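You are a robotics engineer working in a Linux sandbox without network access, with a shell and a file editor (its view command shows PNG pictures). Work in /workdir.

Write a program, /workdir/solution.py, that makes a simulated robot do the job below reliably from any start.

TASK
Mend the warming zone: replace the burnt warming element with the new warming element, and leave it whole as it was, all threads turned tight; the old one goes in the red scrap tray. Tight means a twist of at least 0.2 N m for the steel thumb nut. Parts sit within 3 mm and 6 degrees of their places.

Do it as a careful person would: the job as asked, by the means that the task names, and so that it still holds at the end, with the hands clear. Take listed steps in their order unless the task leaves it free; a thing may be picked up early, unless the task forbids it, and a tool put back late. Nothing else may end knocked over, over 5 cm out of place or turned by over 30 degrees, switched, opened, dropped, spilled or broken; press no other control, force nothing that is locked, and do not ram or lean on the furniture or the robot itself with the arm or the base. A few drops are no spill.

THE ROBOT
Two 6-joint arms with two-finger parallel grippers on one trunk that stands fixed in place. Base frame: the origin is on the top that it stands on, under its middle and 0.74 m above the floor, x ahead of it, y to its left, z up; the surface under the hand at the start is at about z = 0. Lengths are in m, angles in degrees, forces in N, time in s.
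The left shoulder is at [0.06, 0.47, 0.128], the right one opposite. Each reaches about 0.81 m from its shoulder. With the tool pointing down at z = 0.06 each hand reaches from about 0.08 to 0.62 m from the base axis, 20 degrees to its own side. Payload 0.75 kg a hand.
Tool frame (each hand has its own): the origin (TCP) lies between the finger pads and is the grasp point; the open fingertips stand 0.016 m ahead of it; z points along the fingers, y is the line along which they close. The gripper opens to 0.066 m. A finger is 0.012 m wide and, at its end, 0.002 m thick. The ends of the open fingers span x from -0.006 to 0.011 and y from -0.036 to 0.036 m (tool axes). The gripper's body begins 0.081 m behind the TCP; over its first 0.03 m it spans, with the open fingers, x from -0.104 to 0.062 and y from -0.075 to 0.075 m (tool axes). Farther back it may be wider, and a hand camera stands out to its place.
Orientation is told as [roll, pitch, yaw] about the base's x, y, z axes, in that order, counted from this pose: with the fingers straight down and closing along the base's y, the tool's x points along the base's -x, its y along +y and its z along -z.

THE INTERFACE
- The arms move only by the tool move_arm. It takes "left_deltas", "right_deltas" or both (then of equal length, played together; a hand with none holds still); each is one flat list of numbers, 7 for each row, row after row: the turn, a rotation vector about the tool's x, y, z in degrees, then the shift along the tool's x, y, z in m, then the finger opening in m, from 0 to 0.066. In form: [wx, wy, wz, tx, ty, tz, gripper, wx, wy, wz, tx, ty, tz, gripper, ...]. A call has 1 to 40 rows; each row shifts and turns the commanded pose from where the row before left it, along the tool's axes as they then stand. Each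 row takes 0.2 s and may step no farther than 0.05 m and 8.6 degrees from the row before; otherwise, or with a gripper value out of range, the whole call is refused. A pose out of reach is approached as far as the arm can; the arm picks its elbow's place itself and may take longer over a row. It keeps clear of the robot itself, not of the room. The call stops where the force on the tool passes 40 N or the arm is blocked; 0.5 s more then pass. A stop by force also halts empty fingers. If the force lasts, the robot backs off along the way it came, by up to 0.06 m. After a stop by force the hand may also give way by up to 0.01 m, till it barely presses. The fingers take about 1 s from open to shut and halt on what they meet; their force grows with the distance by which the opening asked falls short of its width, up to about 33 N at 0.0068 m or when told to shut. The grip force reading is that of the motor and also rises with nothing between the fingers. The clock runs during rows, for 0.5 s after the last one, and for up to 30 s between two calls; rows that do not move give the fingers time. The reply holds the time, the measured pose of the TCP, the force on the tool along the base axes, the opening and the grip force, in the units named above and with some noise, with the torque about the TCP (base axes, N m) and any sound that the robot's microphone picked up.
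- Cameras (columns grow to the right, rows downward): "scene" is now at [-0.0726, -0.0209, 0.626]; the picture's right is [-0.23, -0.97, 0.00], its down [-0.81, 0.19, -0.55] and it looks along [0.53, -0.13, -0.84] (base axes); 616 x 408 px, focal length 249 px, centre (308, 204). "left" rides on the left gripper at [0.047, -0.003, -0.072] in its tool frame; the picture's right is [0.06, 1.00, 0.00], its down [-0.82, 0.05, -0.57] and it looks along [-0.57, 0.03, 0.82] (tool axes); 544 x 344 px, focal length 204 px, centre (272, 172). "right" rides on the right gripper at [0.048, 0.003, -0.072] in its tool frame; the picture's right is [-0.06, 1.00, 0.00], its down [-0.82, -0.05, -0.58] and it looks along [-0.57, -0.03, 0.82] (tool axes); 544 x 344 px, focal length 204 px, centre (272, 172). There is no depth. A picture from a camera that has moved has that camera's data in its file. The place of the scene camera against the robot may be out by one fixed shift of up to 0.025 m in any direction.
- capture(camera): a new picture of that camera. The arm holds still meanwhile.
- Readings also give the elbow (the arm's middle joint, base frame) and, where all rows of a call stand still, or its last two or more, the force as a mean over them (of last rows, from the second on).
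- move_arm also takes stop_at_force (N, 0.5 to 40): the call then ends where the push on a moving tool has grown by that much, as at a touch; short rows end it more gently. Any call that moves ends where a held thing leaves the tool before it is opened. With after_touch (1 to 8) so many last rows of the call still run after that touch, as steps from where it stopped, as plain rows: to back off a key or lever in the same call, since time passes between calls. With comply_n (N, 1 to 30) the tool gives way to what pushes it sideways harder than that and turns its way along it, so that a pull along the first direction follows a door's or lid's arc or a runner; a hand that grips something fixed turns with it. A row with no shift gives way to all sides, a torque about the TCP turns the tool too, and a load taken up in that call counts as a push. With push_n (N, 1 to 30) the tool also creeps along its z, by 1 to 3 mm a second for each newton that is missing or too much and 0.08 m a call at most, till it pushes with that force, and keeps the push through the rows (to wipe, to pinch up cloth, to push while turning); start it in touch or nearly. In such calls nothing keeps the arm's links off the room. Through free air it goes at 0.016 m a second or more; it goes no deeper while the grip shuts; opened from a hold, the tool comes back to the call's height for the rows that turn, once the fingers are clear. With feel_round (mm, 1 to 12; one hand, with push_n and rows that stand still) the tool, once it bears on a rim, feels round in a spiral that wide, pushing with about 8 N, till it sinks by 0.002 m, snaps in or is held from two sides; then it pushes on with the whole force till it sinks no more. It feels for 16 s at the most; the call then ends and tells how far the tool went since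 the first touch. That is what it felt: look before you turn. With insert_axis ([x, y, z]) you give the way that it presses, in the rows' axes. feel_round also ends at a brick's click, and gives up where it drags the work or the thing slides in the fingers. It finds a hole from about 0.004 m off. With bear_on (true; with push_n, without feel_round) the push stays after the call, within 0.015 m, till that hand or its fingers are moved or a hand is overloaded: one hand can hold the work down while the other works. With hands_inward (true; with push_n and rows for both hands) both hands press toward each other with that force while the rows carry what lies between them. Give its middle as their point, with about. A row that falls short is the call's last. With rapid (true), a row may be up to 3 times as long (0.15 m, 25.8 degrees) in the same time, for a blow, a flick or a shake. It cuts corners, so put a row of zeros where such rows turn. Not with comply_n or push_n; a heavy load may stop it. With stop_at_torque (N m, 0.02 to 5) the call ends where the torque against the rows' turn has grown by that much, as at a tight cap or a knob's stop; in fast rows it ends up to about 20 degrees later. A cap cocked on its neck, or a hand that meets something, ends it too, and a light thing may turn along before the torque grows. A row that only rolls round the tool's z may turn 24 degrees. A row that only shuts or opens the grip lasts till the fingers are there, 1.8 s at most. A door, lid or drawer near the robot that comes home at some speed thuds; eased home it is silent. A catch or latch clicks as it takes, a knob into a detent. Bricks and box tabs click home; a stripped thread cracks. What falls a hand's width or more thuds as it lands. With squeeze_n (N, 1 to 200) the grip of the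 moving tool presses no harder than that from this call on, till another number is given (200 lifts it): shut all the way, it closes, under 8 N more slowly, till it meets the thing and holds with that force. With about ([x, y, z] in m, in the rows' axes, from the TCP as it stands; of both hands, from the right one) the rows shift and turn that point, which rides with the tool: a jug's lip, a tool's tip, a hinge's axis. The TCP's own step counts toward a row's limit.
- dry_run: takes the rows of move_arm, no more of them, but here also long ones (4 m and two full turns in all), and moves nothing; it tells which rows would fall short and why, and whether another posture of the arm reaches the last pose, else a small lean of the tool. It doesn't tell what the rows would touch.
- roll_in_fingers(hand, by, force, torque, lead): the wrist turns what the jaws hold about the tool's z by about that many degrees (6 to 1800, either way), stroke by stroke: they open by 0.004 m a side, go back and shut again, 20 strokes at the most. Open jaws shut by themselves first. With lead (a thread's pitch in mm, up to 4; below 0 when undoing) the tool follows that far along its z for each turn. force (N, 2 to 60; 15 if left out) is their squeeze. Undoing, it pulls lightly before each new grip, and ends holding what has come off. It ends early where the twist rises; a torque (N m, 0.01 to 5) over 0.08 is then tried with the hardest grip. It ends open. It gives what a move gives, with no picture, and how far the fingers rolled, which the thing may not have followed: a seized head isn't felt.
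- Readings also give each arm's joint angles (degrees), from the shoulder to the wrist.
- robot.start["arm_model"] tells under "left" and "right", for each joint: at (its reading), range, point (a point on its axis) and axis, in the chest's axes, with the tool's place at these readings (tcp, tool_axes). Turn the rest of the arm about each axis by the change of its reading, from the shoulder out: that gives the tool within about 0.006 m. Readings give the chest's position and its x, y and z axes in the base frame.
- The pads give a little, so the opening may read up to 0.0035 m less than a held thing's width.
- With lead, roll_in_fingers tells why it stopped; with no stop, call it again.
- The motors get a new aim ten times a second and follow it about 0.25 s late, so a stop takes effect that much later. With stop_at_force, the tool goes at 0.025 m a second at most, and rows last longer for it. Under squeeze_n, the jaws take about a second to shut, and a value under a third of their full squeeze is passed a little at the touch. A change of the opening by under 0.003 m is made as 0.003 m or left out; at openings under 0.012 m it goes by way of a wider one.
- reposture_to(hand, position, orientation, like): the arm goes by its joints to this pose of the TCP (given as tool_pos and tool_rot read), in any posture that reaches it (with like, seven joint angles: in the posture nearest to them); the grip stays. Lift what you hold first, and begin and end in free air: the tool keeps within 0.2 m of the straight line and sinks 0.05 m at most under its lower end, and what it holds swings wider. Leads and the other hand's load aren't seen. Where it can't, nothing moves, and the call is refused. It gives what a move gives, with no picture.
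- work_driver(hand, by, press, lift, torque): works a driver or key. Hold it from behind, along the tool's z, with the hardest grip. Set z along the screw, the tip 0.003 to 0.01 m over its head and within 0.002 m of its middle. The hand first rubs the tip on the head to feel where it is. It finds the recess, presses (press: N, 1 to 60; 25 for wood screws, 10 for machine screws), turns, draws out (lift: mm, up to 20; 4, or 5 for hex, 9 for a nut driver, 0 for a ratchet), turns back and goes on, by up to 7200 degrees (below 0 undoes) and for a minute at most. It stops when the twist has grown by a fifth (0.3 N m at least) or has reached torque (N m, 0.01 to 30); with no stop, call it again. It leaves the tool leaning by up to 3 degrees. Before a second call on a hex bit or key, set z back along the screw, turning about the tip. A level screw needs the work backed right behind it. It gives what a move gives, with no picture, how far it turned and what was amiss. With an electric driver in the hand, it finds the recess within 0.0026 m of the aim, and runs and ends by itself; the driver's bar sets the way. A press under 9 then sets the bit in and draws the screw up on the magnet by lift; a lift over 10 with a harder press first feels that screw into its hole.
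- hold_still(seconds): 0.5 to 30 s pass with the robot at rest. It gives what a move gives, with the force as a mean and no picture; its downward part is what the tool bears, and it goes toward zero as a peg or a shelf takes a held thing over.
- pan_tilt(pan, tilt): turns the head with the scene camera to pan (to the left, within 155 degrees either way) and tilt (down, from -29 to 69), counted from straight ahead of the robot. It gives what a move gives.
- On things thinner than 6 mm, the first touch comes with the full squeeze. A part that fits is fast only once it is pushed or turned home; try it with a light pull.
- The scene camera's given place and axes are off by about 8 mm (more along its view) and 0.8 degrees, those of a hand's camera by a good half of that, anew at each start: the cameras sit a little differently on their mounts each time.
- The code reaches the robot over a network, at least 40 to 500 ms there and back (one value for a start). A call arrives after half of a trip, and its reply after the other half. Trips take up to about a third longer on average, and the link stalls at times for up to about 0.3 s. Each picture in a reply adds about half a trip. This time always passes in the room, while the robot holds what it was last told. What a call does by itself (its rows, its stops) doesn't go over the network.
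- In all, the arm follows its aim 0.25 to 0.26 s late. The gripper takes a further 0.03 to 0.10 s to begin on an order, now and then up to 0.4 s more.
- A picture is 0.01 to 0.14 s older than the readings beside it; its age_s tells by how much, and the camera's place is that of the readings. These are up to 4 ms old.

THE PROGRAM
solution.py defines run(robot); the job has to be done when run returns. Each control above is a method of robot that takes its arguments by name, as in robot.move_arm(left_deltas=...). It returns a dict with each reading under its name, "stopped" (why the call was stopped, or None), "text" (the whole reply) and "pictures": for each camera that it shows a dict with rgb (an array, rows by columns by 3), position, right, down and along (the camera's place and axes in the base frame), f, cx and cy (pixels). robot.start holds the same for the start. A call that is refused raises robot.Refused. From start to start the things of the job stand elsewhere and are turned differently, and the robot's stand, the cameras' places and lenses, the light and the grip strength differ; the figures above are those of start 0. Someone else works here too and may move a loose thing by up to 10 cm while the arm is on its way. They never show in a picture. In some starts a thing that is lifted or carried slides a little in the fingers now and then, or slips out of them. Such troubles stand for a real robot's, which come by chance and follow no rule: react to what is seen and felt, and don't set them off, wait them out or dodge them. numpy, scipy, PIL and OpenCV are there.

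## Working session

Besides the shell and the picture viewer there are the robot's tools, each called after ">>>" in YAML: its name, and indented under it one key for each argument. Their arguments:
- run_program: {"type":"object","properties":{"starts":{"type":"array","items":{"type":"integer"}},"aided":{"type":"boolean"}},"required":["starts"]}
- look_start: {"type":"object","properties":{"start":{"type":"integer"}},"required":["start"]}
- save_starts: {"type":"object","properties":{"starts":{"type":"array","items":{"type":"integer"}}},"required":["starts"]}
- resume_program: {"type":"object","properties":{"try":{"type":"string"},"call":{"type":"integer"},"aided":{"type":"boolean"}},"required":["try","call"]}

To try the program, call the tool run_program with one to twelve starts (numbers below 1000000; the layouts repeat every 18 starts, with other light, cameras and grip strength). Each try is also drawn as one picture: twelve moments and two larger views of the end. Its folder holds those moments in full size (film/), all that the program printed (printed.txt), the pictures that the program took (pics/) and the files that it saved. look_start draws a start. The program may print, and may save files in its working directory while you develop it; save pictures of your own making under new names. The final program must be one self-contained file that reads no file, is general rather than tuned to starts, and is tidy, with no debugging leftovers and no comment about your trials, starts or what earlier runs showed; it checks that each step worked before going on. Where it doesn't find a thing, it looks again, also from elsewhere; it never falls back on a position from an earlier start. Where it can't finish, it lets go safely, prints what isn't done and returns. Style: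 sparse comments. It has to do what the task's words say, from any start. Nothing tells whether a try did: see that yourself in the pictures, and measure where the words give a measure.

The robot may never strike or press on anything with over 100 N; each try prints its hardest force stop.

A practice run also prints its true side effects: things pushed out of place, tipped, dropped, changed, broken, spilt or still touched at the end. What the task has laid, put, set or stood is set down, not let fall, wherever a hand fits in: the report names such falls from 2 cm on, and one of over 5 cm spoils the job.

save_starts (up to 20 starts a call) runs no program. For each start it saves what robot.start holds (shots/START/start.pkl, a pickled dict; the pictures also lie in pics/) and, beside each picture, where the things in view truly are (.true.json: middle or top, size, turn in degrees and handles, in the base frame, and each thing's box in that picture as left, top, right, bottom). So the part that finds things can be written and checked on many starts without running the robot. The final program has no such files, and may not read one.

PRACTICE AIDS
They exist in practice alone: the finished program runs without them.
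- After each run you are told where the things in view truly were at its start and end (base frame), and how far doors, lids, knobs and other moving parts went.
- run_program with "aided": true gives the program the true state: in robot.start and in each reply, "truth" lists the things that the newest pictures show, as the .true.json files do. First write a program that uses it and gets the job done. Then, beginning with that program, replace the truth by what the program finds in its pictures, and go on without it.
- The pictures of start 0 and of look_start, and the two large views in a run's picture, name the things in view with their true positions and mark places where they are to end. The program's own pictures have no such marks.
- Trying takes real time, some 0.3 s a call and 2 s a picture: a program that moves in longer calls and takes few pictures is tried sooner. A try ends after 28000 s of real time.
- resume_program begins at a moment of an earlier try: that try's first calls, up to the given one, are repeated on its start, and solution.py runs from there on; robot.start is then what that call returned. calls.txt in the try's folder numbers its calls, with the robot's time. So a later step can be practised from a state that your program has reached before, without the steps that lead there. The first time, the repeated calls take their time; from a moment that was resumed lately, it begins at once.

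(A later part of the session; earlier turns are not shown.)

```bash
cd /workdir && cat src/40_arm.py
```

```text
# ---------------------------------------------------------------- arms

class Trouble(Exception):
    """A step didn't work."""


def hand(position, yaw, lean=None):
    """The hand pointing down, its camera looking along yaw, and then leaned by a rotation vector."""
    R = euler(yaw=yaw) @ DOWNWARD
    return frame(position, R if lean is None else Rotation.from_rotvec(lean).as_matrix() @ R)


def heading(T):
    return yaw_of(T @ frame(R=DOWNWARD))


def gap(a, b):
    """Shift and turn from pose b to pose a, in the base axes."""
    return np.r_[a[:3, 3] - b[:3, 3], rotvec(a[:3, :3] @ b[:3, :3].T)]


def nudged(T, change):
    return frame(T[:3, 3] + change[:3], Rotation.from_rotvec(change[3:]).as_matrix() @ T[:3, :3])


class Chain:
    JOINTS = [0, 1, 3, 4, 5, 6]

    def __init__(self, model, chest):
        self.zero = np.radians(model["at"])[self.JOINTS]
        self.limits = np.radians(model["range"])[self.JOINTS]
        self.points = apply(chest, model["point"])[self.JOINTS]
        self.axes = unit(np.array(model["axis"])[self.JOINTS] @ chest[:3, :3].T)
        self.elbow_room = 0.1
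        self.tool = chest @ frame(model["tcp"], Rotation.from_matrix(np.transpose(model["tool_axes"])).as_matrix())

    def forward(self, q):
        turns = Rotation.from_rotvec(self.axes * (q - self.zero)[:, None]).as_matrix()
        T, axes, points = np.eye(4), [], []
        for R, axis, point in zip(turns, self.axes, self.points):
            axes.append(T[:3, :3] @ axis)
            points.append(apply(T, point))
            T = T @ frame(point - R @ point, R)
        T = T @ self.tool
        return T, np.c_[np.cross(axes, T[:3, 3] - points), axes].T

    def solve(self, T, q):
        """Joint angles for a pose, found from q; None where it is out of reach."""
        for _ in range(40):
            here, J = self.forward(q)
            error = gap(T, here)
            if np.abs(error).max() < 2e-5:
                return q
            step = J.T @ np.linalg.solve(J @ J.T + 1e-6 * np.eye(6), error)
            q = q + step / max(1.0, np.abs(step).max() / 0.35)
        return None

    def posture(self, T):
        """Joint angles for a pose with the wrist roll inside its range; None where there are none."""
        q = self.zero.copy()
        bearing = [np.arctan2(*(p[:3, 3] - self.points[0])[1::-1]) for p in (T, self.tool)]
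        q[0] += wrap(bearing[0] - bearing[1], 2 * np.pi) * self.axes[0, 2]
        q[5] += np.radians(wrap(heading(T) - heading(self.forward(q)[0]))) * np.sign(self.axes[5, 2])
        q = self.solve(T, q)
        if q is None:
            return None
        q[5] = wrap(q[5], 2 * np.pi)
        return q

    def room(self, q):
        """Degrees left to the nearest joint limit, or till the upper arm leans into the wall beside the table."""
        if q is None:
            return -90.0
        wall = (self.elbow_room - self.stands_out(q)) / 0.2
        return np.degrees(min(*(q - self.limits[:, 0]), *(self.limits[:, 1] - q), wall))

    @staticmethod
    def stands_out(q):
        return 0.06 * np.cos(q[0]) - 0.3 * np.sin(q[1]) * np.sin(q[0])


class Drift:
    """Gaussian-process model of how far the hand truly is from its reading."""

    FIXED = np.r_[np.radians([0.5, 0.7, 0.7, 1, 1, 1]), 0.015, 0.015, 0.004, np.radians([2.5, 2.5, 2.5, 1.2]),
                  [0.001] * 3, np.radians([0.3] * 3)]

    def __init__(self):
        self.seen = []

    def basis(self, T, J):
        swing = np.r_[np.cross(UP, T[:3, 3] - [0.3, 0, 0]), UP]
        return np.c_[J, np.eye(6), swing, np.kron(np.eye(2), T[:3, :3])] * self.FIXED

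    @staticmethod
    def kernel(a, b):
        (qa, Ja, Ba, na), (qb, Jb, Bb, nb) = ([np.array(c) for c in zip(*side)] for side in (a, b))
        apart = np.degrees(np.linalg.norm(qa[:, None, :5] - qb[None, :, :5], axis=2))
        local = 0.2 ** 2 * np.exp(-0.5 * (apart / 35) ** 2)
        local += 0.07 ** 2 * np.exp(-apart / 15 - np.abs(na[:, None] - nb) / 4)
        K = np.einsum("aik,bjk,ab->aibj", Ja, Jb, local * np.radians(1) ** 2) + np.einsum("aik,bjk->aibj", Ba, Bb)
        return K.reshape(6 * len(a), 6 * len(b))

    def add(self, q, T, J, error, noise):
        count = self.seen[-1][0][3] + 1 if self.seen else 0
        self.seen = self.seen[-39:] + [((q, J, self.basis(T, J), count), error, noise + spread(0.2, 0.05))]
        places = [s[0] for s in self.seen]
        K = self.kernel(places, places)
        for i, s in enumerate(self.seen):
            K[6 * i:6 * i + 6, 6 * i:6 * i + 6] += s[2]
        self.inverse = np.linalg.inv(K)
        self.weights = self.inverse @ np.concatenate([s[1] for s in self.seen])

    def predict(self, q, T, J):
        here = [(q, J, self.basis(T, J), self.seen[-1][0][3] + 0.5 if self.seen else 0)]
        own = self.kernel(here, here)
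        if not self.seen:
            return np.zeros(6), own
        K = self.kernel(here, [s[0] for s in self.seen])
        return K @ self.weights, own - K @ self.inverse @ K.T


class Arm:
    """One arm, moved by true poses: makes up for the joints' friction and for the readings' error."""

    SLACK = np.radians([0.14, 1.08, 0.42, 0.125, 0.22, 0.21])
    BIAS = np.radians([0.01, -0.365, -0.055, 0.025, 0.0, 0.01])
    STIFFNESS = np.array([60.0, 265.0, 227.0, 78.0, 50.0, 10.4])
    OPEN = 0.066

    def __init__(self, side, start, call):
        self.side, self.sign, self.call = side, 1 if side == "left" else -1, call
        self.chain = Chain(start["arm_model"][side], frame(start["chest position"], np.transpose(start["chest axes"])))
        self.drift = Drift()
        self.read(start)
        self.command, self.grip, self.bias = self.reading, self.OPEN, self.BIAS
        self.mount = inv(self.reading) @ View(start["pictures"][side]).pose
        self.load = self.hold = None

    def read(self, reply):
        def value(name):
            return np.array(reply[f"{self.side}_{name}"], float)

        self.reading = frame(value("tool_pos"), euler(*value("tool_rot")) @ DOWNWARD)
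        self.q = np.radians(value("joint angles"))[Chain.JOINTS]
        exact = self.chain.solve(self.reading, self.q)
        if exact is not None and np.abs(exact - self.q).max() < 0.02:
            self.q = exact
        self.width, self.force, self.moment = float(value("gripper_width")), value("force"), value("moment")
        self.elbow, self.stopped, self.text = value("elbow"), reply["stopped"], reply["text"]
        if self.stopped:
            self.command = self.reading

    def error(self, q):
        return self.drift.predict(q, *self.chain.forward(q))

    @property
    def pose(self):
        return nudged(self.reading, self.error(self.q)[0])

    @property
    def lead(self):
        """How far each joint's aim is ahead of the joint."""
        aim = self.chain.solve(self.command, self.q)
        return self.bias if aim is None else aim - self.q

    def posture(self, T):
        q = self.chain.posture(T)
        return None if q is None else self.chain.solve(nudged(T, -self.error(q)[0]), q)

    def reaches(self, T, spare=0.012):
        outward = unit((T[:3, 3] - self.chain.points[0]) * [1, 1, 0])
        return min(self.chain.room(self.posture(frame(k * spare * outward) @ T)) for k in (0, 1)) > 3

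    def within_reach(self, T, room=3.5, spare=0.012):
        """The pose, moved toward the shoulder or away from it as far as it takes."""
        out = (T[:3, 3] - self.chain.points[0]) * [1, 1, 0]
        for shift in np.sign(0.42 - np.linalg.norm(out)) * np.linspace(0, 0.55, 20) ** 2:
            if all(self.chain.room(self.posture(frame(d * unit(out)) @ T)) > room for d in (shift + spare, shift)):
                return frame(shift * unit(out)) @ T
        return T

    def turn(self, q, end):
        """Degrees about the vertical by which the hand turns between two postures."""
        about = np.degrees((end - q)[[0, 5]] @ np.sign(self.chain.axes[[0, 5], 2]))
        return about + wrap(heading(self.chain.forward(end)[0]) - heading(self.chain.forward(q)[0]) - about)

    def plan(self, goals, speed, spin):
        """Joint angles, row by row, along straight lines through the goals."""
        q, path, least = self.q, [], min(0.0, self.chain.room(self.q) - 0.5)
        for goal in goals:
            end = self.posture(goal)
            if self.chain.room(end) < 1:
                raise Trouble(f"the {self.side} hand can't reach {np.round(goal[:3, 3], 3)}")
            here, turn = self.chain.forward(q)[0], self.turn(q, end)
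            rest = gap(self.chain.forward(end)[0] @ at(yaw=turn), here)
            n = int(np.ceil(max(np.linalg.norm(rest[:3]) / (0.2 * speed),
                                (abs(turn) + np.degrees(np.linalg.norm(rest[3:]))) / (0.2 * spin), 1)))
            for k in np.arange(1, n + 1) / n:
                q = self.chain.solve(nudged(here, k * rest) @ at(yaw=-k * turn), q)
                if self.chain.room(q) < least:
                    raise Trouble(f"the {self.side} hand has no way to {np.round(goal[:3, 3], 3)}")
                path.append(q)
        return path

    def send(self, commands, grip=None, **options):
        """Play commanded poses; False where the call was stopped."""
        self.grip = self.grip if grip is None else float(grip)
        rows, last = [], self.command
        for T in commands:
            change = gap(T, last)
            local = untwist(inv(last) @ T)
            most = 23.9 if np.abs(local[:5]).max() < 1e-9 else 8.5
            n = int(np.ceil(max(np.linalg.norm(change[:3]) / 0.049, np.degrees(np.linalg.norm(change[3:])) / most, 1)))
            for _ in range(n):
                following = nudged(last, change / n)
                step = untwist(inv(last) @ following)
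                rows.append(np.round(np.r_[np.degrees(step[3:]), step[:3], self.grip], 7))
                last = following
        for i in range(0, len(rows), 40):
            deltas = np.ravel(rows[i:i + 40]).tolist()
            self.call("move_arm", **{f"{self.side}_deltas": deltas}, **options)
            if f"{self.side} upper arm leant" in self.text and self.q[1] < 0:
                self.chain.elbow_room = min(self.chain.elbow_room, self.chain.stands_out(self.q) - 0.003)
            if self.stopped or np.linalg.norm(gap(last, self.reading)[:3]) > 0.09 and i + 40 >= len(rows):
                self.command = self.reading
                return False
        self.command = last
        return True

    def aim(self, postures, grip=None, **options):
        commands = [self.chain.forward(q)[0] for q in postures]
        if not self.send(commands + commands[-1:], grip, **options):
            raise Trouble(f"the {self.side} hand was stopped: {self.stopped}")

    def move(self, *goals, speed=0.15, spin=38.0, grip=None, **options):
        """Go through true poses, each joint's aim leading it by its slack."""
        self.bias = (self.bias + self.BIAS) / 2
        lead = np.clip(self.lead, self.bias - self.SLACK, self.bias + self.SLACK)
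        mark, postures = self.q, []
        for q in self.plan(goals, speed, spin):
            moved = np.abs(q - mark) > np.radians(0.04) + 0.06 * self.SLACK
            lead = np.where(moved, self.bias + np.sign(q - mark) * self.SLACK, lead)
            mark = np.where(moved, q, mark)
            postures.append(q + lead)
        self.aim(postures, grip, **options)

    def trim(self, miss, weight):
        """Make up a small miss with those joints that do it most finely."""
        J, lead, before = weight @ self.chain.forward(self.q)[1], self.lead, self.q
        lever = np.linalg.norm(J, axis=0)
        choices = []
        for heavy in product((0, 1), repeat=3):
            step = np.linalg.lstsq(J * [*heavy, 1, 1, 1], weight @ miss, rcond=None)[0]
            step *= np.abs(step) * lever > 0.12 * MM
            change = np.where(step == 0, 0, step + self.bias + 0.9 * np.sign(step) * self.SLACK - lead)
            change = np.sign(step) * np.maximum(np.sign(step) * change, 0.8 * np.abs(step))
            scatter = (step != 0) * (np.radians(0.04) * lever + np.minimum(0.06 * np.abs(change) * lever, 0.8 * MM))
            choices.append((np.sum((J @ step - weight @ miss) ** 2) + scatter @ scatter, change))
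        self.aim([self.q + lead + min(choices, key=lambda choice: choice[0])[1]])
        moved, lead = self.q - before, self.lead
        self.bias = np.where(np.abs(moved) > np.radians(0.12), lead - np.sign(moved) * self.SLACK,
                             np.clip(self.bias, lead - self.SLACK, lead + self.SLACK))
        self.bias = np.clip(self.bias, self.BIAS - 0.015, self.BIAS + 0.015)

    def settle(self, goal, tolerance=0.7, tries=4, upright=0.5, point=None, **options):
        """Bring the hand to a true pose in free air, judged at a point of the tool; returns the millimetres left."""
        if apart(goal, self.pose) > 4 * MM or options.get("grip", self.grip) != self.grip:
            self.move(goal, **options)
        arm = np.zeros(3) if point is None else goal[:3, :3] @ point
        weight = np.diag([1, 1, upright, 0.03, 0.03, 0.05]) @ adjoint(frame(-arm))
        for left in range(tries, -1, -1):
            miss = gap(goal, self.pose)
            size = np.linalg.norm(weight @ miss) / MM
            if size < tolerance or not left:
                return size
            if size > 6 and abs(self.force[2]) > 10:
                raise Trouble(f"something is in the way of the {self.side} hand")
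            self.trim(miss, weight)

    def feel(self, distance, lag=3.0, step=2.5):
        """Go up or down by so many millimetres, or till the hand stops following; returns how far it went."""
        start, q, lead = self.reading, self.q, self.lead
        end = self.chain.solve(raised(start, distance * MM), q)
        if end is None:
            raise Trouble(f"the {self.side} hand is at the end of its reach")
        way = np.sign(end - q) * (np.abs(end - q) > np.radians(0.04) + 0.06 * self.SLACK)
        lead = np.where(way * (lead - self.bias) < 0.6 * self.SLACK * np.abs(way), self.bias + way * self.SLACK, lead)
        n = int(np.ceil(abs(distance) / step))
        for k in np.arange(1, n + 1) / n:
            self.aim([self.chain.solve(raised(start, k * distance * MM), q) + lead])
            gone = (self.reading[2, 3] - start[2, 3]) / MM
            behind = abs(k * distance) - abs(gone)
            if behind > lag + 1.5 or behind > lag - 1.5 and -np.sign(distance) * self.force[2] > 7:
                break
        return gone

    def press(self, force):
        """Push with that much more force."""
        self.aim([self.q + self.lead + self.chain.forward(self.q)[1][:3].T @ force / self.STIFFNESS])

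    def relax(self):
        self.aim([self.q + self.bias])

    def roll(self, degrees, rate=115.0, **options):
        """Turn the wrist alone, anticlockwise from above; returns how far it went."""
        before, n = self.q[5], int(np.ceil(abs(degrees) / (0.2 * rate)))
        self.send([self.command @ at(yaw=-degrees * k / n) for k in range(1, n + 1)], **options)
        return np.degrees(self.q[5] - before) * np.sign(self.chain.axes[5, 2])

    def jaws(self, opening):
        self.send([self.command] * 2, opening)

    def rise(self, height=0.125):
        if self.pose[2, 3] < height - 0.01:
            self.move(self.within_reach(raised(self.pose, height - self.pose[2, 3]), 1.2, 0.004), speed=0.1)

    def rest(self):
        goal = hand([0.34, 0.34 * self.sign, 0.23], -30 * self.sign)
        if apart(goal, self.pose) > 0.03:
            self.rise()
            self.move(goal, speed=0.2, grip=self.OPEN)

    def picture(self):
        view = View(self.call("capture", camera=self.side)["pictures"][self.side])
        view.pose = self.pose @ self.mount
        view.blocked = finger_mask(view, self.mount, self.width)
        return view

    def calibrate(self, first):
        """Find where the camera truly sits on the hand, from the fingers in its pictures."""
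        self.rest()
        found = [find_mount(view, self.mount, self.OPEN)
                 for view in (View(first), View(self.call("capture", camera=self.side)["pictures"][self.side]))]
        self.mount = max(found, key=lambda mount: mount[1])[0]

    def locate(self, view, board, others):
        """Correct the view, and what is known of the arm, by the board at its place."""
        error, covariance = self.error(self.q)
        A = adjoint(inv(board) @ frame(nudged(self.reading, error)[:3, 3]))
        covariance = A @ (covariance + spread(1, 0.4)) @ A.T
        fit = Fit(view, BOARD, board, covariance, others, (12, 6, 3, 2, 2))
        if fit.share < 0.55:
            again = Fit(view, BOARD, board, 4 * covariance, others, (40, 25, 12, 6, 3, 2, 2))
            fit = again if again.share > fit.share + 0.1 else fit
        if fit.share < 0.35 or fit.support < 25:
            return False
        view.pose = board @ inv(fit.pose) @ view.pose
        noise = np.linalg.inv(A.T @ fit.information @ A + np.linalg.inv(spread(30, 10)))
        self.drift.add(self.q, *self.chain.forward(self.q), gap(view.pose @ inv(self.mount), self.reading), noise)
        return True
```

```bash
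cd /workdir && cat src/50_job.py
```

```text
# ---------------------------------------------------------------- the bench

class Part:
    def __init__(self, name, shape, rest=np.eye(4)):
        self.name, self.shape, self.rest, self.pose = name, shape, rest, None


def level(T, height=0.0):
    return frame([T[0, 3], T[1, 3], height], euler(yaw=yaw_of(T)))


def rim_grasps():
    """Hand poses on an element's wall; the first two keep the terminal in the camera's sight."""
    ways = [(148, 1), (-148, -1)] + [(a, s) for a in (135, -135, 45, -45) for s in (1, -1)]
    return [at(yaw=a) @ hand([0.0602, 0, 0.0245], -90 * s) @ at(pitch=lean) @ at(-1, 0, -8)
            for lean in (0, 15, -15, 30, -30) for a, s in ways]


def head_grasps():
    """Hand poses on the limiter's head, leaning more and more toward the rod for a longer reach."""
    return [at(z=7, pitch=-lean) @ hand([0, 0, 0.016], yaw) @ at(x=-1)
            for yaw in (0, 180) for lean in (0, 10, 20, 30)]


def finger_points(opening):
    return np.array([(x, side * (opening / 2 / MM + y), 16 - h) for h in (0, 8, 16, 26, 38) for side in (1, -1)
                     for x, y in ((-3 - 0.36 * h, 1 + 0.1 * h), (7 + 0.2 * h, 2 + 0.43 * h))]) * MM


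class Bench:
    """What is known of the things on the table, and the means to find, take and carry them."""

    def __init__(self, robot):
        self.robot = robot
        self.arms = self.left, self.right = [Arm(side, robot.start, self.call) for side in ("left", "right")]
        self.board = self.head = None
        self.burnt, self.new = Part("burnt element", BURNT_ELEMENT), Part("new element", NEW_ELEMENT)
        self.limiter, self.tray = Part("limiter", LIMITER, LIMITER_REST), Part("scrap tray", TRAY)
        self.clamps = {arm: Part(f"{arm.side} clamp", CLAMP) for arm in self.arms}
        self.nuts = {arm: Part(f"{arm.side} nut", NUT) for arm in self.arms}
        self.parts = [self.burnt, self.new, self.limiter, self.tray, *self.clamps.values(), *self.nuts.values()]

    def call(self, control, **arguments):
        reply = getattr(self.robot, control)(**arguments)
        if control != "capture":
            for arm in self.arms:
                arm.read(reply)
        return reply

    def things(self, *without):
        return [(part.shape.solids, part.pose) for part in self.parts if part.pose is not None and part not in without]

    def obstacles(self, *without):
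        return self.things(*without) + [(BOARD.solids, self.board), (ROBOT, np.eye(4))]

    def palm_room(self, poses, *without):
        """How near the gripper's body comes to things, or to what may stand behind the board."""
        palms = np.concatenate([apply(T, PALM) for T in poses])
        return clearance(self.obstacles(*without) + [(BACKDROP, self.board)], palms).min()

    def stud(self, arm):
        """The frame of the stud on this arm's side, x toward the element."""
        return self.board @ at(y=STUD_Y * arm.sign, yaw=-90 * arm.sign)

    def nearest(self, pose):
        return min(self.arms, key=lambda arm: np.linalg.norm(pose[:3, 3] - arm.chain.points[0]))

    def use(self, arm):
        for other in self.arms:
            if other is not arm:
                other.rest()

    def overview(self):
        view = View(self.call("capture", camera="scene")["pictures"]["scene"])
        if self.head is not None:
            view.pose = self.board @ self.head
        for arm in self.arms:
            wrist, cube = apply(arm.pose, [0, 0, -0.2]), 0.035 * np.array(list(product((-1, 1), repeat=3)))
            view.cover(np.r_[apply(arm.pose, np.r_[PALM, finger_points(arm.width)]), wrist + cube])
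            view.cover(np.r_[wrist + cube, arm.elbow + cube])
            if arm.load:
                underside = apply(arm.pose @ arm.hold, arm.load.shape.underside)
                view.cover(np.r_[underside, underside + 0.03 * UP])
        return view

    def find_board(self):
        """Turn the head till it sees the board; the head's pictures are set in place by it from then on."""
        self.head = None
        for pan, tilt in ((0, 60), (18, 55), (-18, 55), (0, 45)):
            self.call("pan_tilt", pan=pan, tilt=tilt)
            view = self.overview()
            fit = search(view, BOARD, lying(BOARD, np.eye(4), (0.15, 0.55), (-0.35, 0.35)),
                         spread([10, 10, 15], [0.8, 0.8, 3]), keep=3)
            if fit.share > 0.4 and fit.likeness > 0.45:
                self.board = level(fit.pose) if self.board is None else self.board
                self.head = inv(fit.pose) @ view.pose
                view.pose = self.board @ self.head
                return view
        raise Trouble("the warming zone isn't in sight")

    def find_walls(self, view):
        """Take a wall to stand wherever the table's wood ends beside an arm."""
        def warmths(x, y):
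            uv = view.project(np.stack(np.meshgrid(x, y, [0.0]), -1)[:, :, 0])
            return np.where(view.shows(uv), warmth(sample(view.smooth, uv)), -1)

        wood = np.percentile(warmths(np.arange(0.08, 0.4, 0.01), np.arange(-0.35, 0.35, 0.01)), 60)
        plate = np.median(warmth(sample(view.smooth, view.spots([self.board], border(*PLATE, 14, -12, 9) * MM))))
        beyond = np.arange(0.1, 0.3, 0.004)
        for arm in self.arms:
            row = warmths(np.arange(0.15, 0.55, 0.005), arm.chain.points[0, 1] + arm.sign * beyond)
            wooden = (row > plate + 0.65 * (wood - plate)).sum(1) >= 10
            arm.chain.elbow_room = beyond[max(np.cumprod(wooden).sum() - 3, 0)]

    def anchor(self, arm):
        """Tie an arm's readings to the board; the first arm also says where the board stands."""
        self.use(arm)
        for x, y, z, yaw in ((-50, 50, 220, -45), (-60, 10, 170, 0), (0, 70, 150, -90)):
            arm.move(arm.within_reach(self.board @ hand(np.array([x, y * arm.sign, z]) * MM, yaw * arm.sign), spare=0.025))
            if not any(other.drift.seen for other in self.arms):
                view, (bx, by) = arm.picture(), self.board[:2, 3]
                fit = search(view, BOARD, lying(BOARD, np.eye(4), (bx - 0.07, bx + 0.07), (by - 0.07, by + 0.07)),
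                             spread(12, 3), keep=3)
                if fit.share > 0.4:
                    self.board = frame(gap(arm.pose, self.board @ inv(fit.pose) @ arm.pose)[:3] * [1, 1, 0]) @ self.board
            self.look(arm)
        if len(arm.drift.seen) < 2:
            raise Trouble(f"the {arm.side} hand doesn't see the warming zone")

    def look(self, arm):
        """A picture from the hand, which brings up to date where the hand is and how it holds its load."""
        view = arm.picture()
        if arm.load:
            self.watch(arm, view)
        if np.linalg.norm((view.eye - self.board[:3, 3])[:2]) < 0.3:
            arm.locate(view, self.board, self.things(self.tray))
        if arm.load:
            arm.load.pose = view.pose @ inv(arm.mount) @ arm.hold
        return view

    def check_hold(self, arm):
        part = arm.load
        part.pose = arm.pose @ arm.hold
        if arm.width < 0.004:
            arm.load = None
            raise Trouble(f"the {part.name} has left the fingers")

    def watch(self, arm, view):
        self.check_hold(arm)
        blocked = view.blocked
        view.blocked = blocked & (arm.load is not self.limiter)
        fit = follow(view, arm.load.shape, arm.load.pose, arm.hold)
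        view.blocked = blocked
        if fit.share > 0.45:
            arm.hold = inv(arm.pose) @ fit.pose
            arm.load.pose = fit.pose

    def seek(self, view, part, x, y):
        """Search a stretch of the table for a part, lying flat or else propped on something."""
        others = self.things(part, self.tray)
        flat = spread([6, 6, 1], [0.3, 0.3, 6]) if part is self.tray else spread([6, 6, 3], [1, 1, 6])
        fit = search(view, part.shape, lying(part.shape, part.rest, x, y), flat, others)
        if part.pose is not None and part is not self.tray:
            other = search(view, part.shape, part.pose[None], spread(3, 2), others)
            fit = other if other.merit > fit.merit - 0.05 else fit
        if fit.share < 0.72 and part is not self.tray:
            poses = np.concatenate([lying(part.shape, raised(part.rest, z), x, y) for z in (0.0, 0.014, 0.028)])
            other = search(view, part.shape, poses, spread([6, 6, 10], [8, 8, 6]), others)
            fit = other if other.merit > fit.merit + 0.08 else fit
        if fit.likeness < 0.3 or fit.merit < (0.6 if part is self.tray else 0.9):
            return False
        part.pose = fit.pose
        return True

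    def seek_near(self, view, part, place, reach):
        return self.seek(view, part, *(place[:2, None] + [-reach, reach]))

    def seek_from_head(self, part):
        return self.seek(self.overview(), part, (0.04, 0.56), (-0.52, 0.52))

    def hover(self, arm, point, yaw):
        """Look down on a point, from as near to it as the arm gets."""
        arm.rise()
        for ahead, turn in product((0, 0.03, 0.06, 0.1), (0, 25, -25)):
            goal = arm.within_reach(hand([point[0] + ahead, point[1], 0.2], yaw + turn) @ at(x=15), spare=0.02)
            if clearance([(ROBOT, np.eye(4))], apply(goal, PALM)).min() > 0:
                break
        arm.move(goal, grip=Arm.OPEN)
        return self.look(arm)

    def find(self, arm, part):
        """Find a part with the hand's camera: where it was last, where the head sees it, then all round."""
        self.use(arm)

        def places():
            if part.pose is not None:
                yield part.pose[:3, 3]
            arm.rest()
            if self.seek_from_head(part):
                yield part.pose[:3, 3]
            for x, y in ((0.3, 0.3), (0.17, 0.22), (0.17, 0.05), (0.33, 0.1), (0.28, -0.05)):
                yield np.array([x, y * arm.sign, 0])

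        for place in places():
            bearing = np.degrees(np.arctan2(*(place - arm.chain.points[0])[1::-1]))
            for turn in (0, 90 * arm.sign):
                view = self.hover(arm, place, bearing + turn)
                if self.seek_near(view, part, place, 0.15):
                    if np.linalg.norm((part.pose[:3, 3] - place)[:2]) < 0.035:
                        return
                    place = part.pose[:3, 3]
                    if self.seek_near(self.hover(arm, place, bearing + turn), part, place, 0.05):
                        return
        raise Trouble(f"the {part.name} isn't to be found")

    def track(self, view, part, shift=2.5, turn=1.5):
        fit = Fit(view, part.shape, part.pose, spread(shift, turn), self.things(part, self.tray), (8, 5, 3, 2, 2))
        if fit.share < 0.4:
            raise Trouble(f"the {part.name} isn't where it was")
        part.pose = fit.pose

    def choose_grasp(self, arm, part, grasps, opening, target):
        """The first grasp that has room here and at the target; failing that, the roomiest here."""
        def room(pose, grasp, opening):
            T = pose @ grasp
            if not arm.reaches(T) or not arm.reaches(raised(T, 0.04)):
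                return -1.0
            fingers = clearance(self.obstacles(part, self.tray), apply(T, finger_points(opening))).min()
            return min(fingers, self.palm_room([T], part) + MM)

        for grasp in grasps:
            if room(part.pose, grasp, opening) > 2 * MM and (target is None or room(target, grasp, opening) >= 0):
                return grasp
        grasp = max(grasps, key=lambda grasp: room(part.pose, grasp, opening))
        if room(part.pose, grasp, opening) < 0:
            raise Trouble(f"the {part.name} is out of the {arm.side} hand's reach")
        return grasp

    def take(self, arm, part, target=None):
        """Grip a part that has just been seen, following it on the way down."""
        grasps, opening, width = (head_grasps(), 0.056, 0.0367) if part is self.limiter else (rim_grasps(), 0.026, 0.0086)
        grasp = self.choose_grasp(arm, part, grasps, opening, target)
        above = part.pose @ grasp
        arm.move(arm.within_reach(raised(above, 0.13 - above[2, 3])), grip=opening)
        for height in (55, 24):
            goal = part.pose @ grasp @ at(z=-height)
            if height < 30 or arm.reaches(goal, 0.003):
                arm.settle(goal, 1.2, 1 + (height < 30), speed=0.1)
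                self.track(self.look(arm), part)
        arm.settle(part.pose @ grasp @ at(z=-22), 1.2, 2)
        arm.settle(part.pose @ grasp, 0.9, 2, upright=0.8, speed=0.03)
        self.track(self.look(arm), part, 1.5, 1.0)
        if arm.settle(part.pose @ grasp, 0.8, 3, upright=0.8) > 3:
            raise Trouble(f"the fingers don't get round the {part.name}")
        arm.jaws(0.0)
        if abs(arm.width - width) > 0.004:
            arm.jaws(opening)
            raise Trouble(f"the fingers missed the {part.name}")
        arm.load, arm.hold = part, inv(arm.pose) @ part.pose
        self.look(arm)

    def release(self, arm):
        if arm.load:
            arm.load.pose = arm.pose @ arm.hold
        arm.relax()
        if not arm.grip:
            arm.jaws(min(arm.width + 0.012, Arm.OPEN))
        arm.load = None
        arm.move(arm.within_reach(arm.pose @ at(z=-24), 1.05, 0.0), speed=0.05)

    def route(self, arm, target):
        """Poses of the load on the lowest way that passes over everything."""
        start, grasp, obstacles = arm.load.pose, inv(arm.hold), self.obstacles(arm.load)
        end = arm.posture(raised(target, 0.02) @ grasp)
        if arm.chain.room(end) < 1:
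            raise Trouble(f"the {arm.side} hand can't bring the {arm.load.name} there")
        turn = arm.turn(arm.q, end)
        turn += wrap(yaw_of(target) - yaw_of(start) - turn)
        lean = rotvec(start[:3, :3].T @ euler(yaw=-turn) @ target[:3, :3])
        a, b = start[:3, 3], target[:3, 3]
        side = np.sign(apply(inv(self.board), a + b - self.board[:3, 3])[1])
        arc = apply(self.board, np.array([(-60, 10), (-105, 65), (-105, 130)]) @ [[1, 0, 0], [0, side, 0]] * MM)
        best = None
        for via, pace in product(([], arc, arc[::-1]), ((0, 1), (0, 0.4), (0.6, 1))):
            corners = np.array([a, *via, b]) * [1, 1, 0]
            length = np.r_[0, np.cumsum(np.linalg.norm(np.diff(corners, axis=0), axis=1))] + 1e-6
            n = int(max(length[-1] / 0.02, abs(turn) / (pace[1] - pace[0]) / 7, 2))
            poses = [frame([np.interp(k * length[-1], length, c) for c in corners.T],
                           euler(yaw=turn * np.interp(k, pace, (0, 1))) @ start[:3, :3]
                           @ Rotation.from_rotvec(lean * min(1, 3 * k)).as_matrix()) for k in np.linspace(0, 1, n + 1)]
            points = np.array([apply(T, arm.load.shape.underside) for T in poses])
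            heights = 0.014 - points[..., 2].min(1)
            for z in np.arange(0.01, 0.15, 0.004):
                close = clearance(obstacles, points.reshape(-1, 3) + z * UP).reshape(n + 1, -1).min(1) < 0.011
                heights = np.maximum(heights, close * (z + 0.004))
            heights[[0, -1]] = np.maximum(heights[[0, -1]], [a[2], b[2] + 0.012])
            heights = maximum_filter1d(heights, 3)
            if heights.max() > 0.14:
                continue
            cost, poses = heights.max() + 0.05 * length[-1], [raised(T, z) for T, z in zip(poses, heights)]
            cost += 0.1 * (self.palm_room([T @ grasp for T in poses], arm.load) <= 0)
            if best is None or cost < best[0] - 1e-4:
                try:
                    arm.plan([T @ grasp for T in poses], 1.0, 200.0)
                    best = cost, poses
                except Trouble:
                    continue
        if best is None:
            raise Trouble(f"there is no free way for the {arm.load.name}")
        return best[1]

    def carry(self, arm, target):
        """Bring the load over its target, checking the hold on the way."""
        for _ in range(5):
            poses, hold = self.route(arm, target), arm.hold
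            for leg in [poses[:1], *np.array_split(poses[1:], len(poses) // 14 + 1)]:
                arm.move(*(T @ inv(arm.hold) for T in leg), speed=0.11 if len(leg) > 1 else 0.05)
                if len(leg) == 1:
                    arm.settle(leg[0] @ inv(arm.hold), 2.5, 1, upright=1)
                self.look(arm)
                if apart(hold, arm.hold, 0.12) > 0.008:
                    break
            else:
                return
        raise Trouble(f"the {arm.load.name} keeps sliding")

    def bring(self, arm, target, tolerance, looks=3, point=np.zeros(3)):
        """Hold the load at a pose, as the camera sees it."""
        for _ in range(looks):
            arm.settle(target @ inv(arm.hold), tolerance, 3, 0.35, apply(arm.hold, point), speed=0.04)
            self.look(arm)
            miss = untwist(inv(target @ frame(point)) @ arm.load.pose @ frame(point))
            if np.linalg.norm(miss * [1, 1, 0.35, 0.03, 0.03, 0.05]) < 1.2 * tolerance * MM:
                return

    def set_down(self, arm, target):
        self.bring(arm, raised(target, 0.009), 2.0, 1)
        arm.feel(-22)
        self.release(arm)

    def put_aside(self, arm):
        part, spot = arm.load, self.free_spot(arm)
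        self.carry(arm, spot)
        self.set_down(arm, spot)
        part.pose = level(part.pose) @ part.rest

    def free_spot(self, arm):
        """A pose for the load on bare table, well away from other things and not far off."""
        part, grasp = arm.load, inv(arm.hold)
        poses = np.array([at(x, y, yaw=yaw) @ part.rest for x in range(100, int(self.board[0, 3] / MM) + 60, 15)
                          for y in range(-300, 301, 20) for yaw in range(0, 360, 30)])
        body = np.r_[part.shape.underside[::3], apply(grasp, finger_points(arm.width + 0.02)[:4])]
        points = (body @ poses[:, :3, :3].transpose(0, 2, 1) + poses[:, None, :3, 3]) * [1, 1, 0] + 0.005 * UP
        room = clearance(self.obstacles(part), points.reshape(-1, 3)).reshape(len(poses), -1).min(1)
        room[(points[..., 0].min(1) < 0.06) | (points[..., 0].max(1) > self.board[0, 3] + 0.1)] = 0
        far = np.array([apart(part.pose, T) for T in poses])
        for i in np.argsort(0.1 * far - np.minimum(room, 0.045))[:300]:
            T = poses[i] @ grasp
            if room[i] > 0.012 and arm.reaches(T, 0.1) and self.palm_room([T], part) > 0.02:
                try:
                    self.route(arm, poses[i])
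                    return poses[i]
                except Trouble:
                    continue
        raise Trouble(f"there is no room to put the {part.name} down")
```

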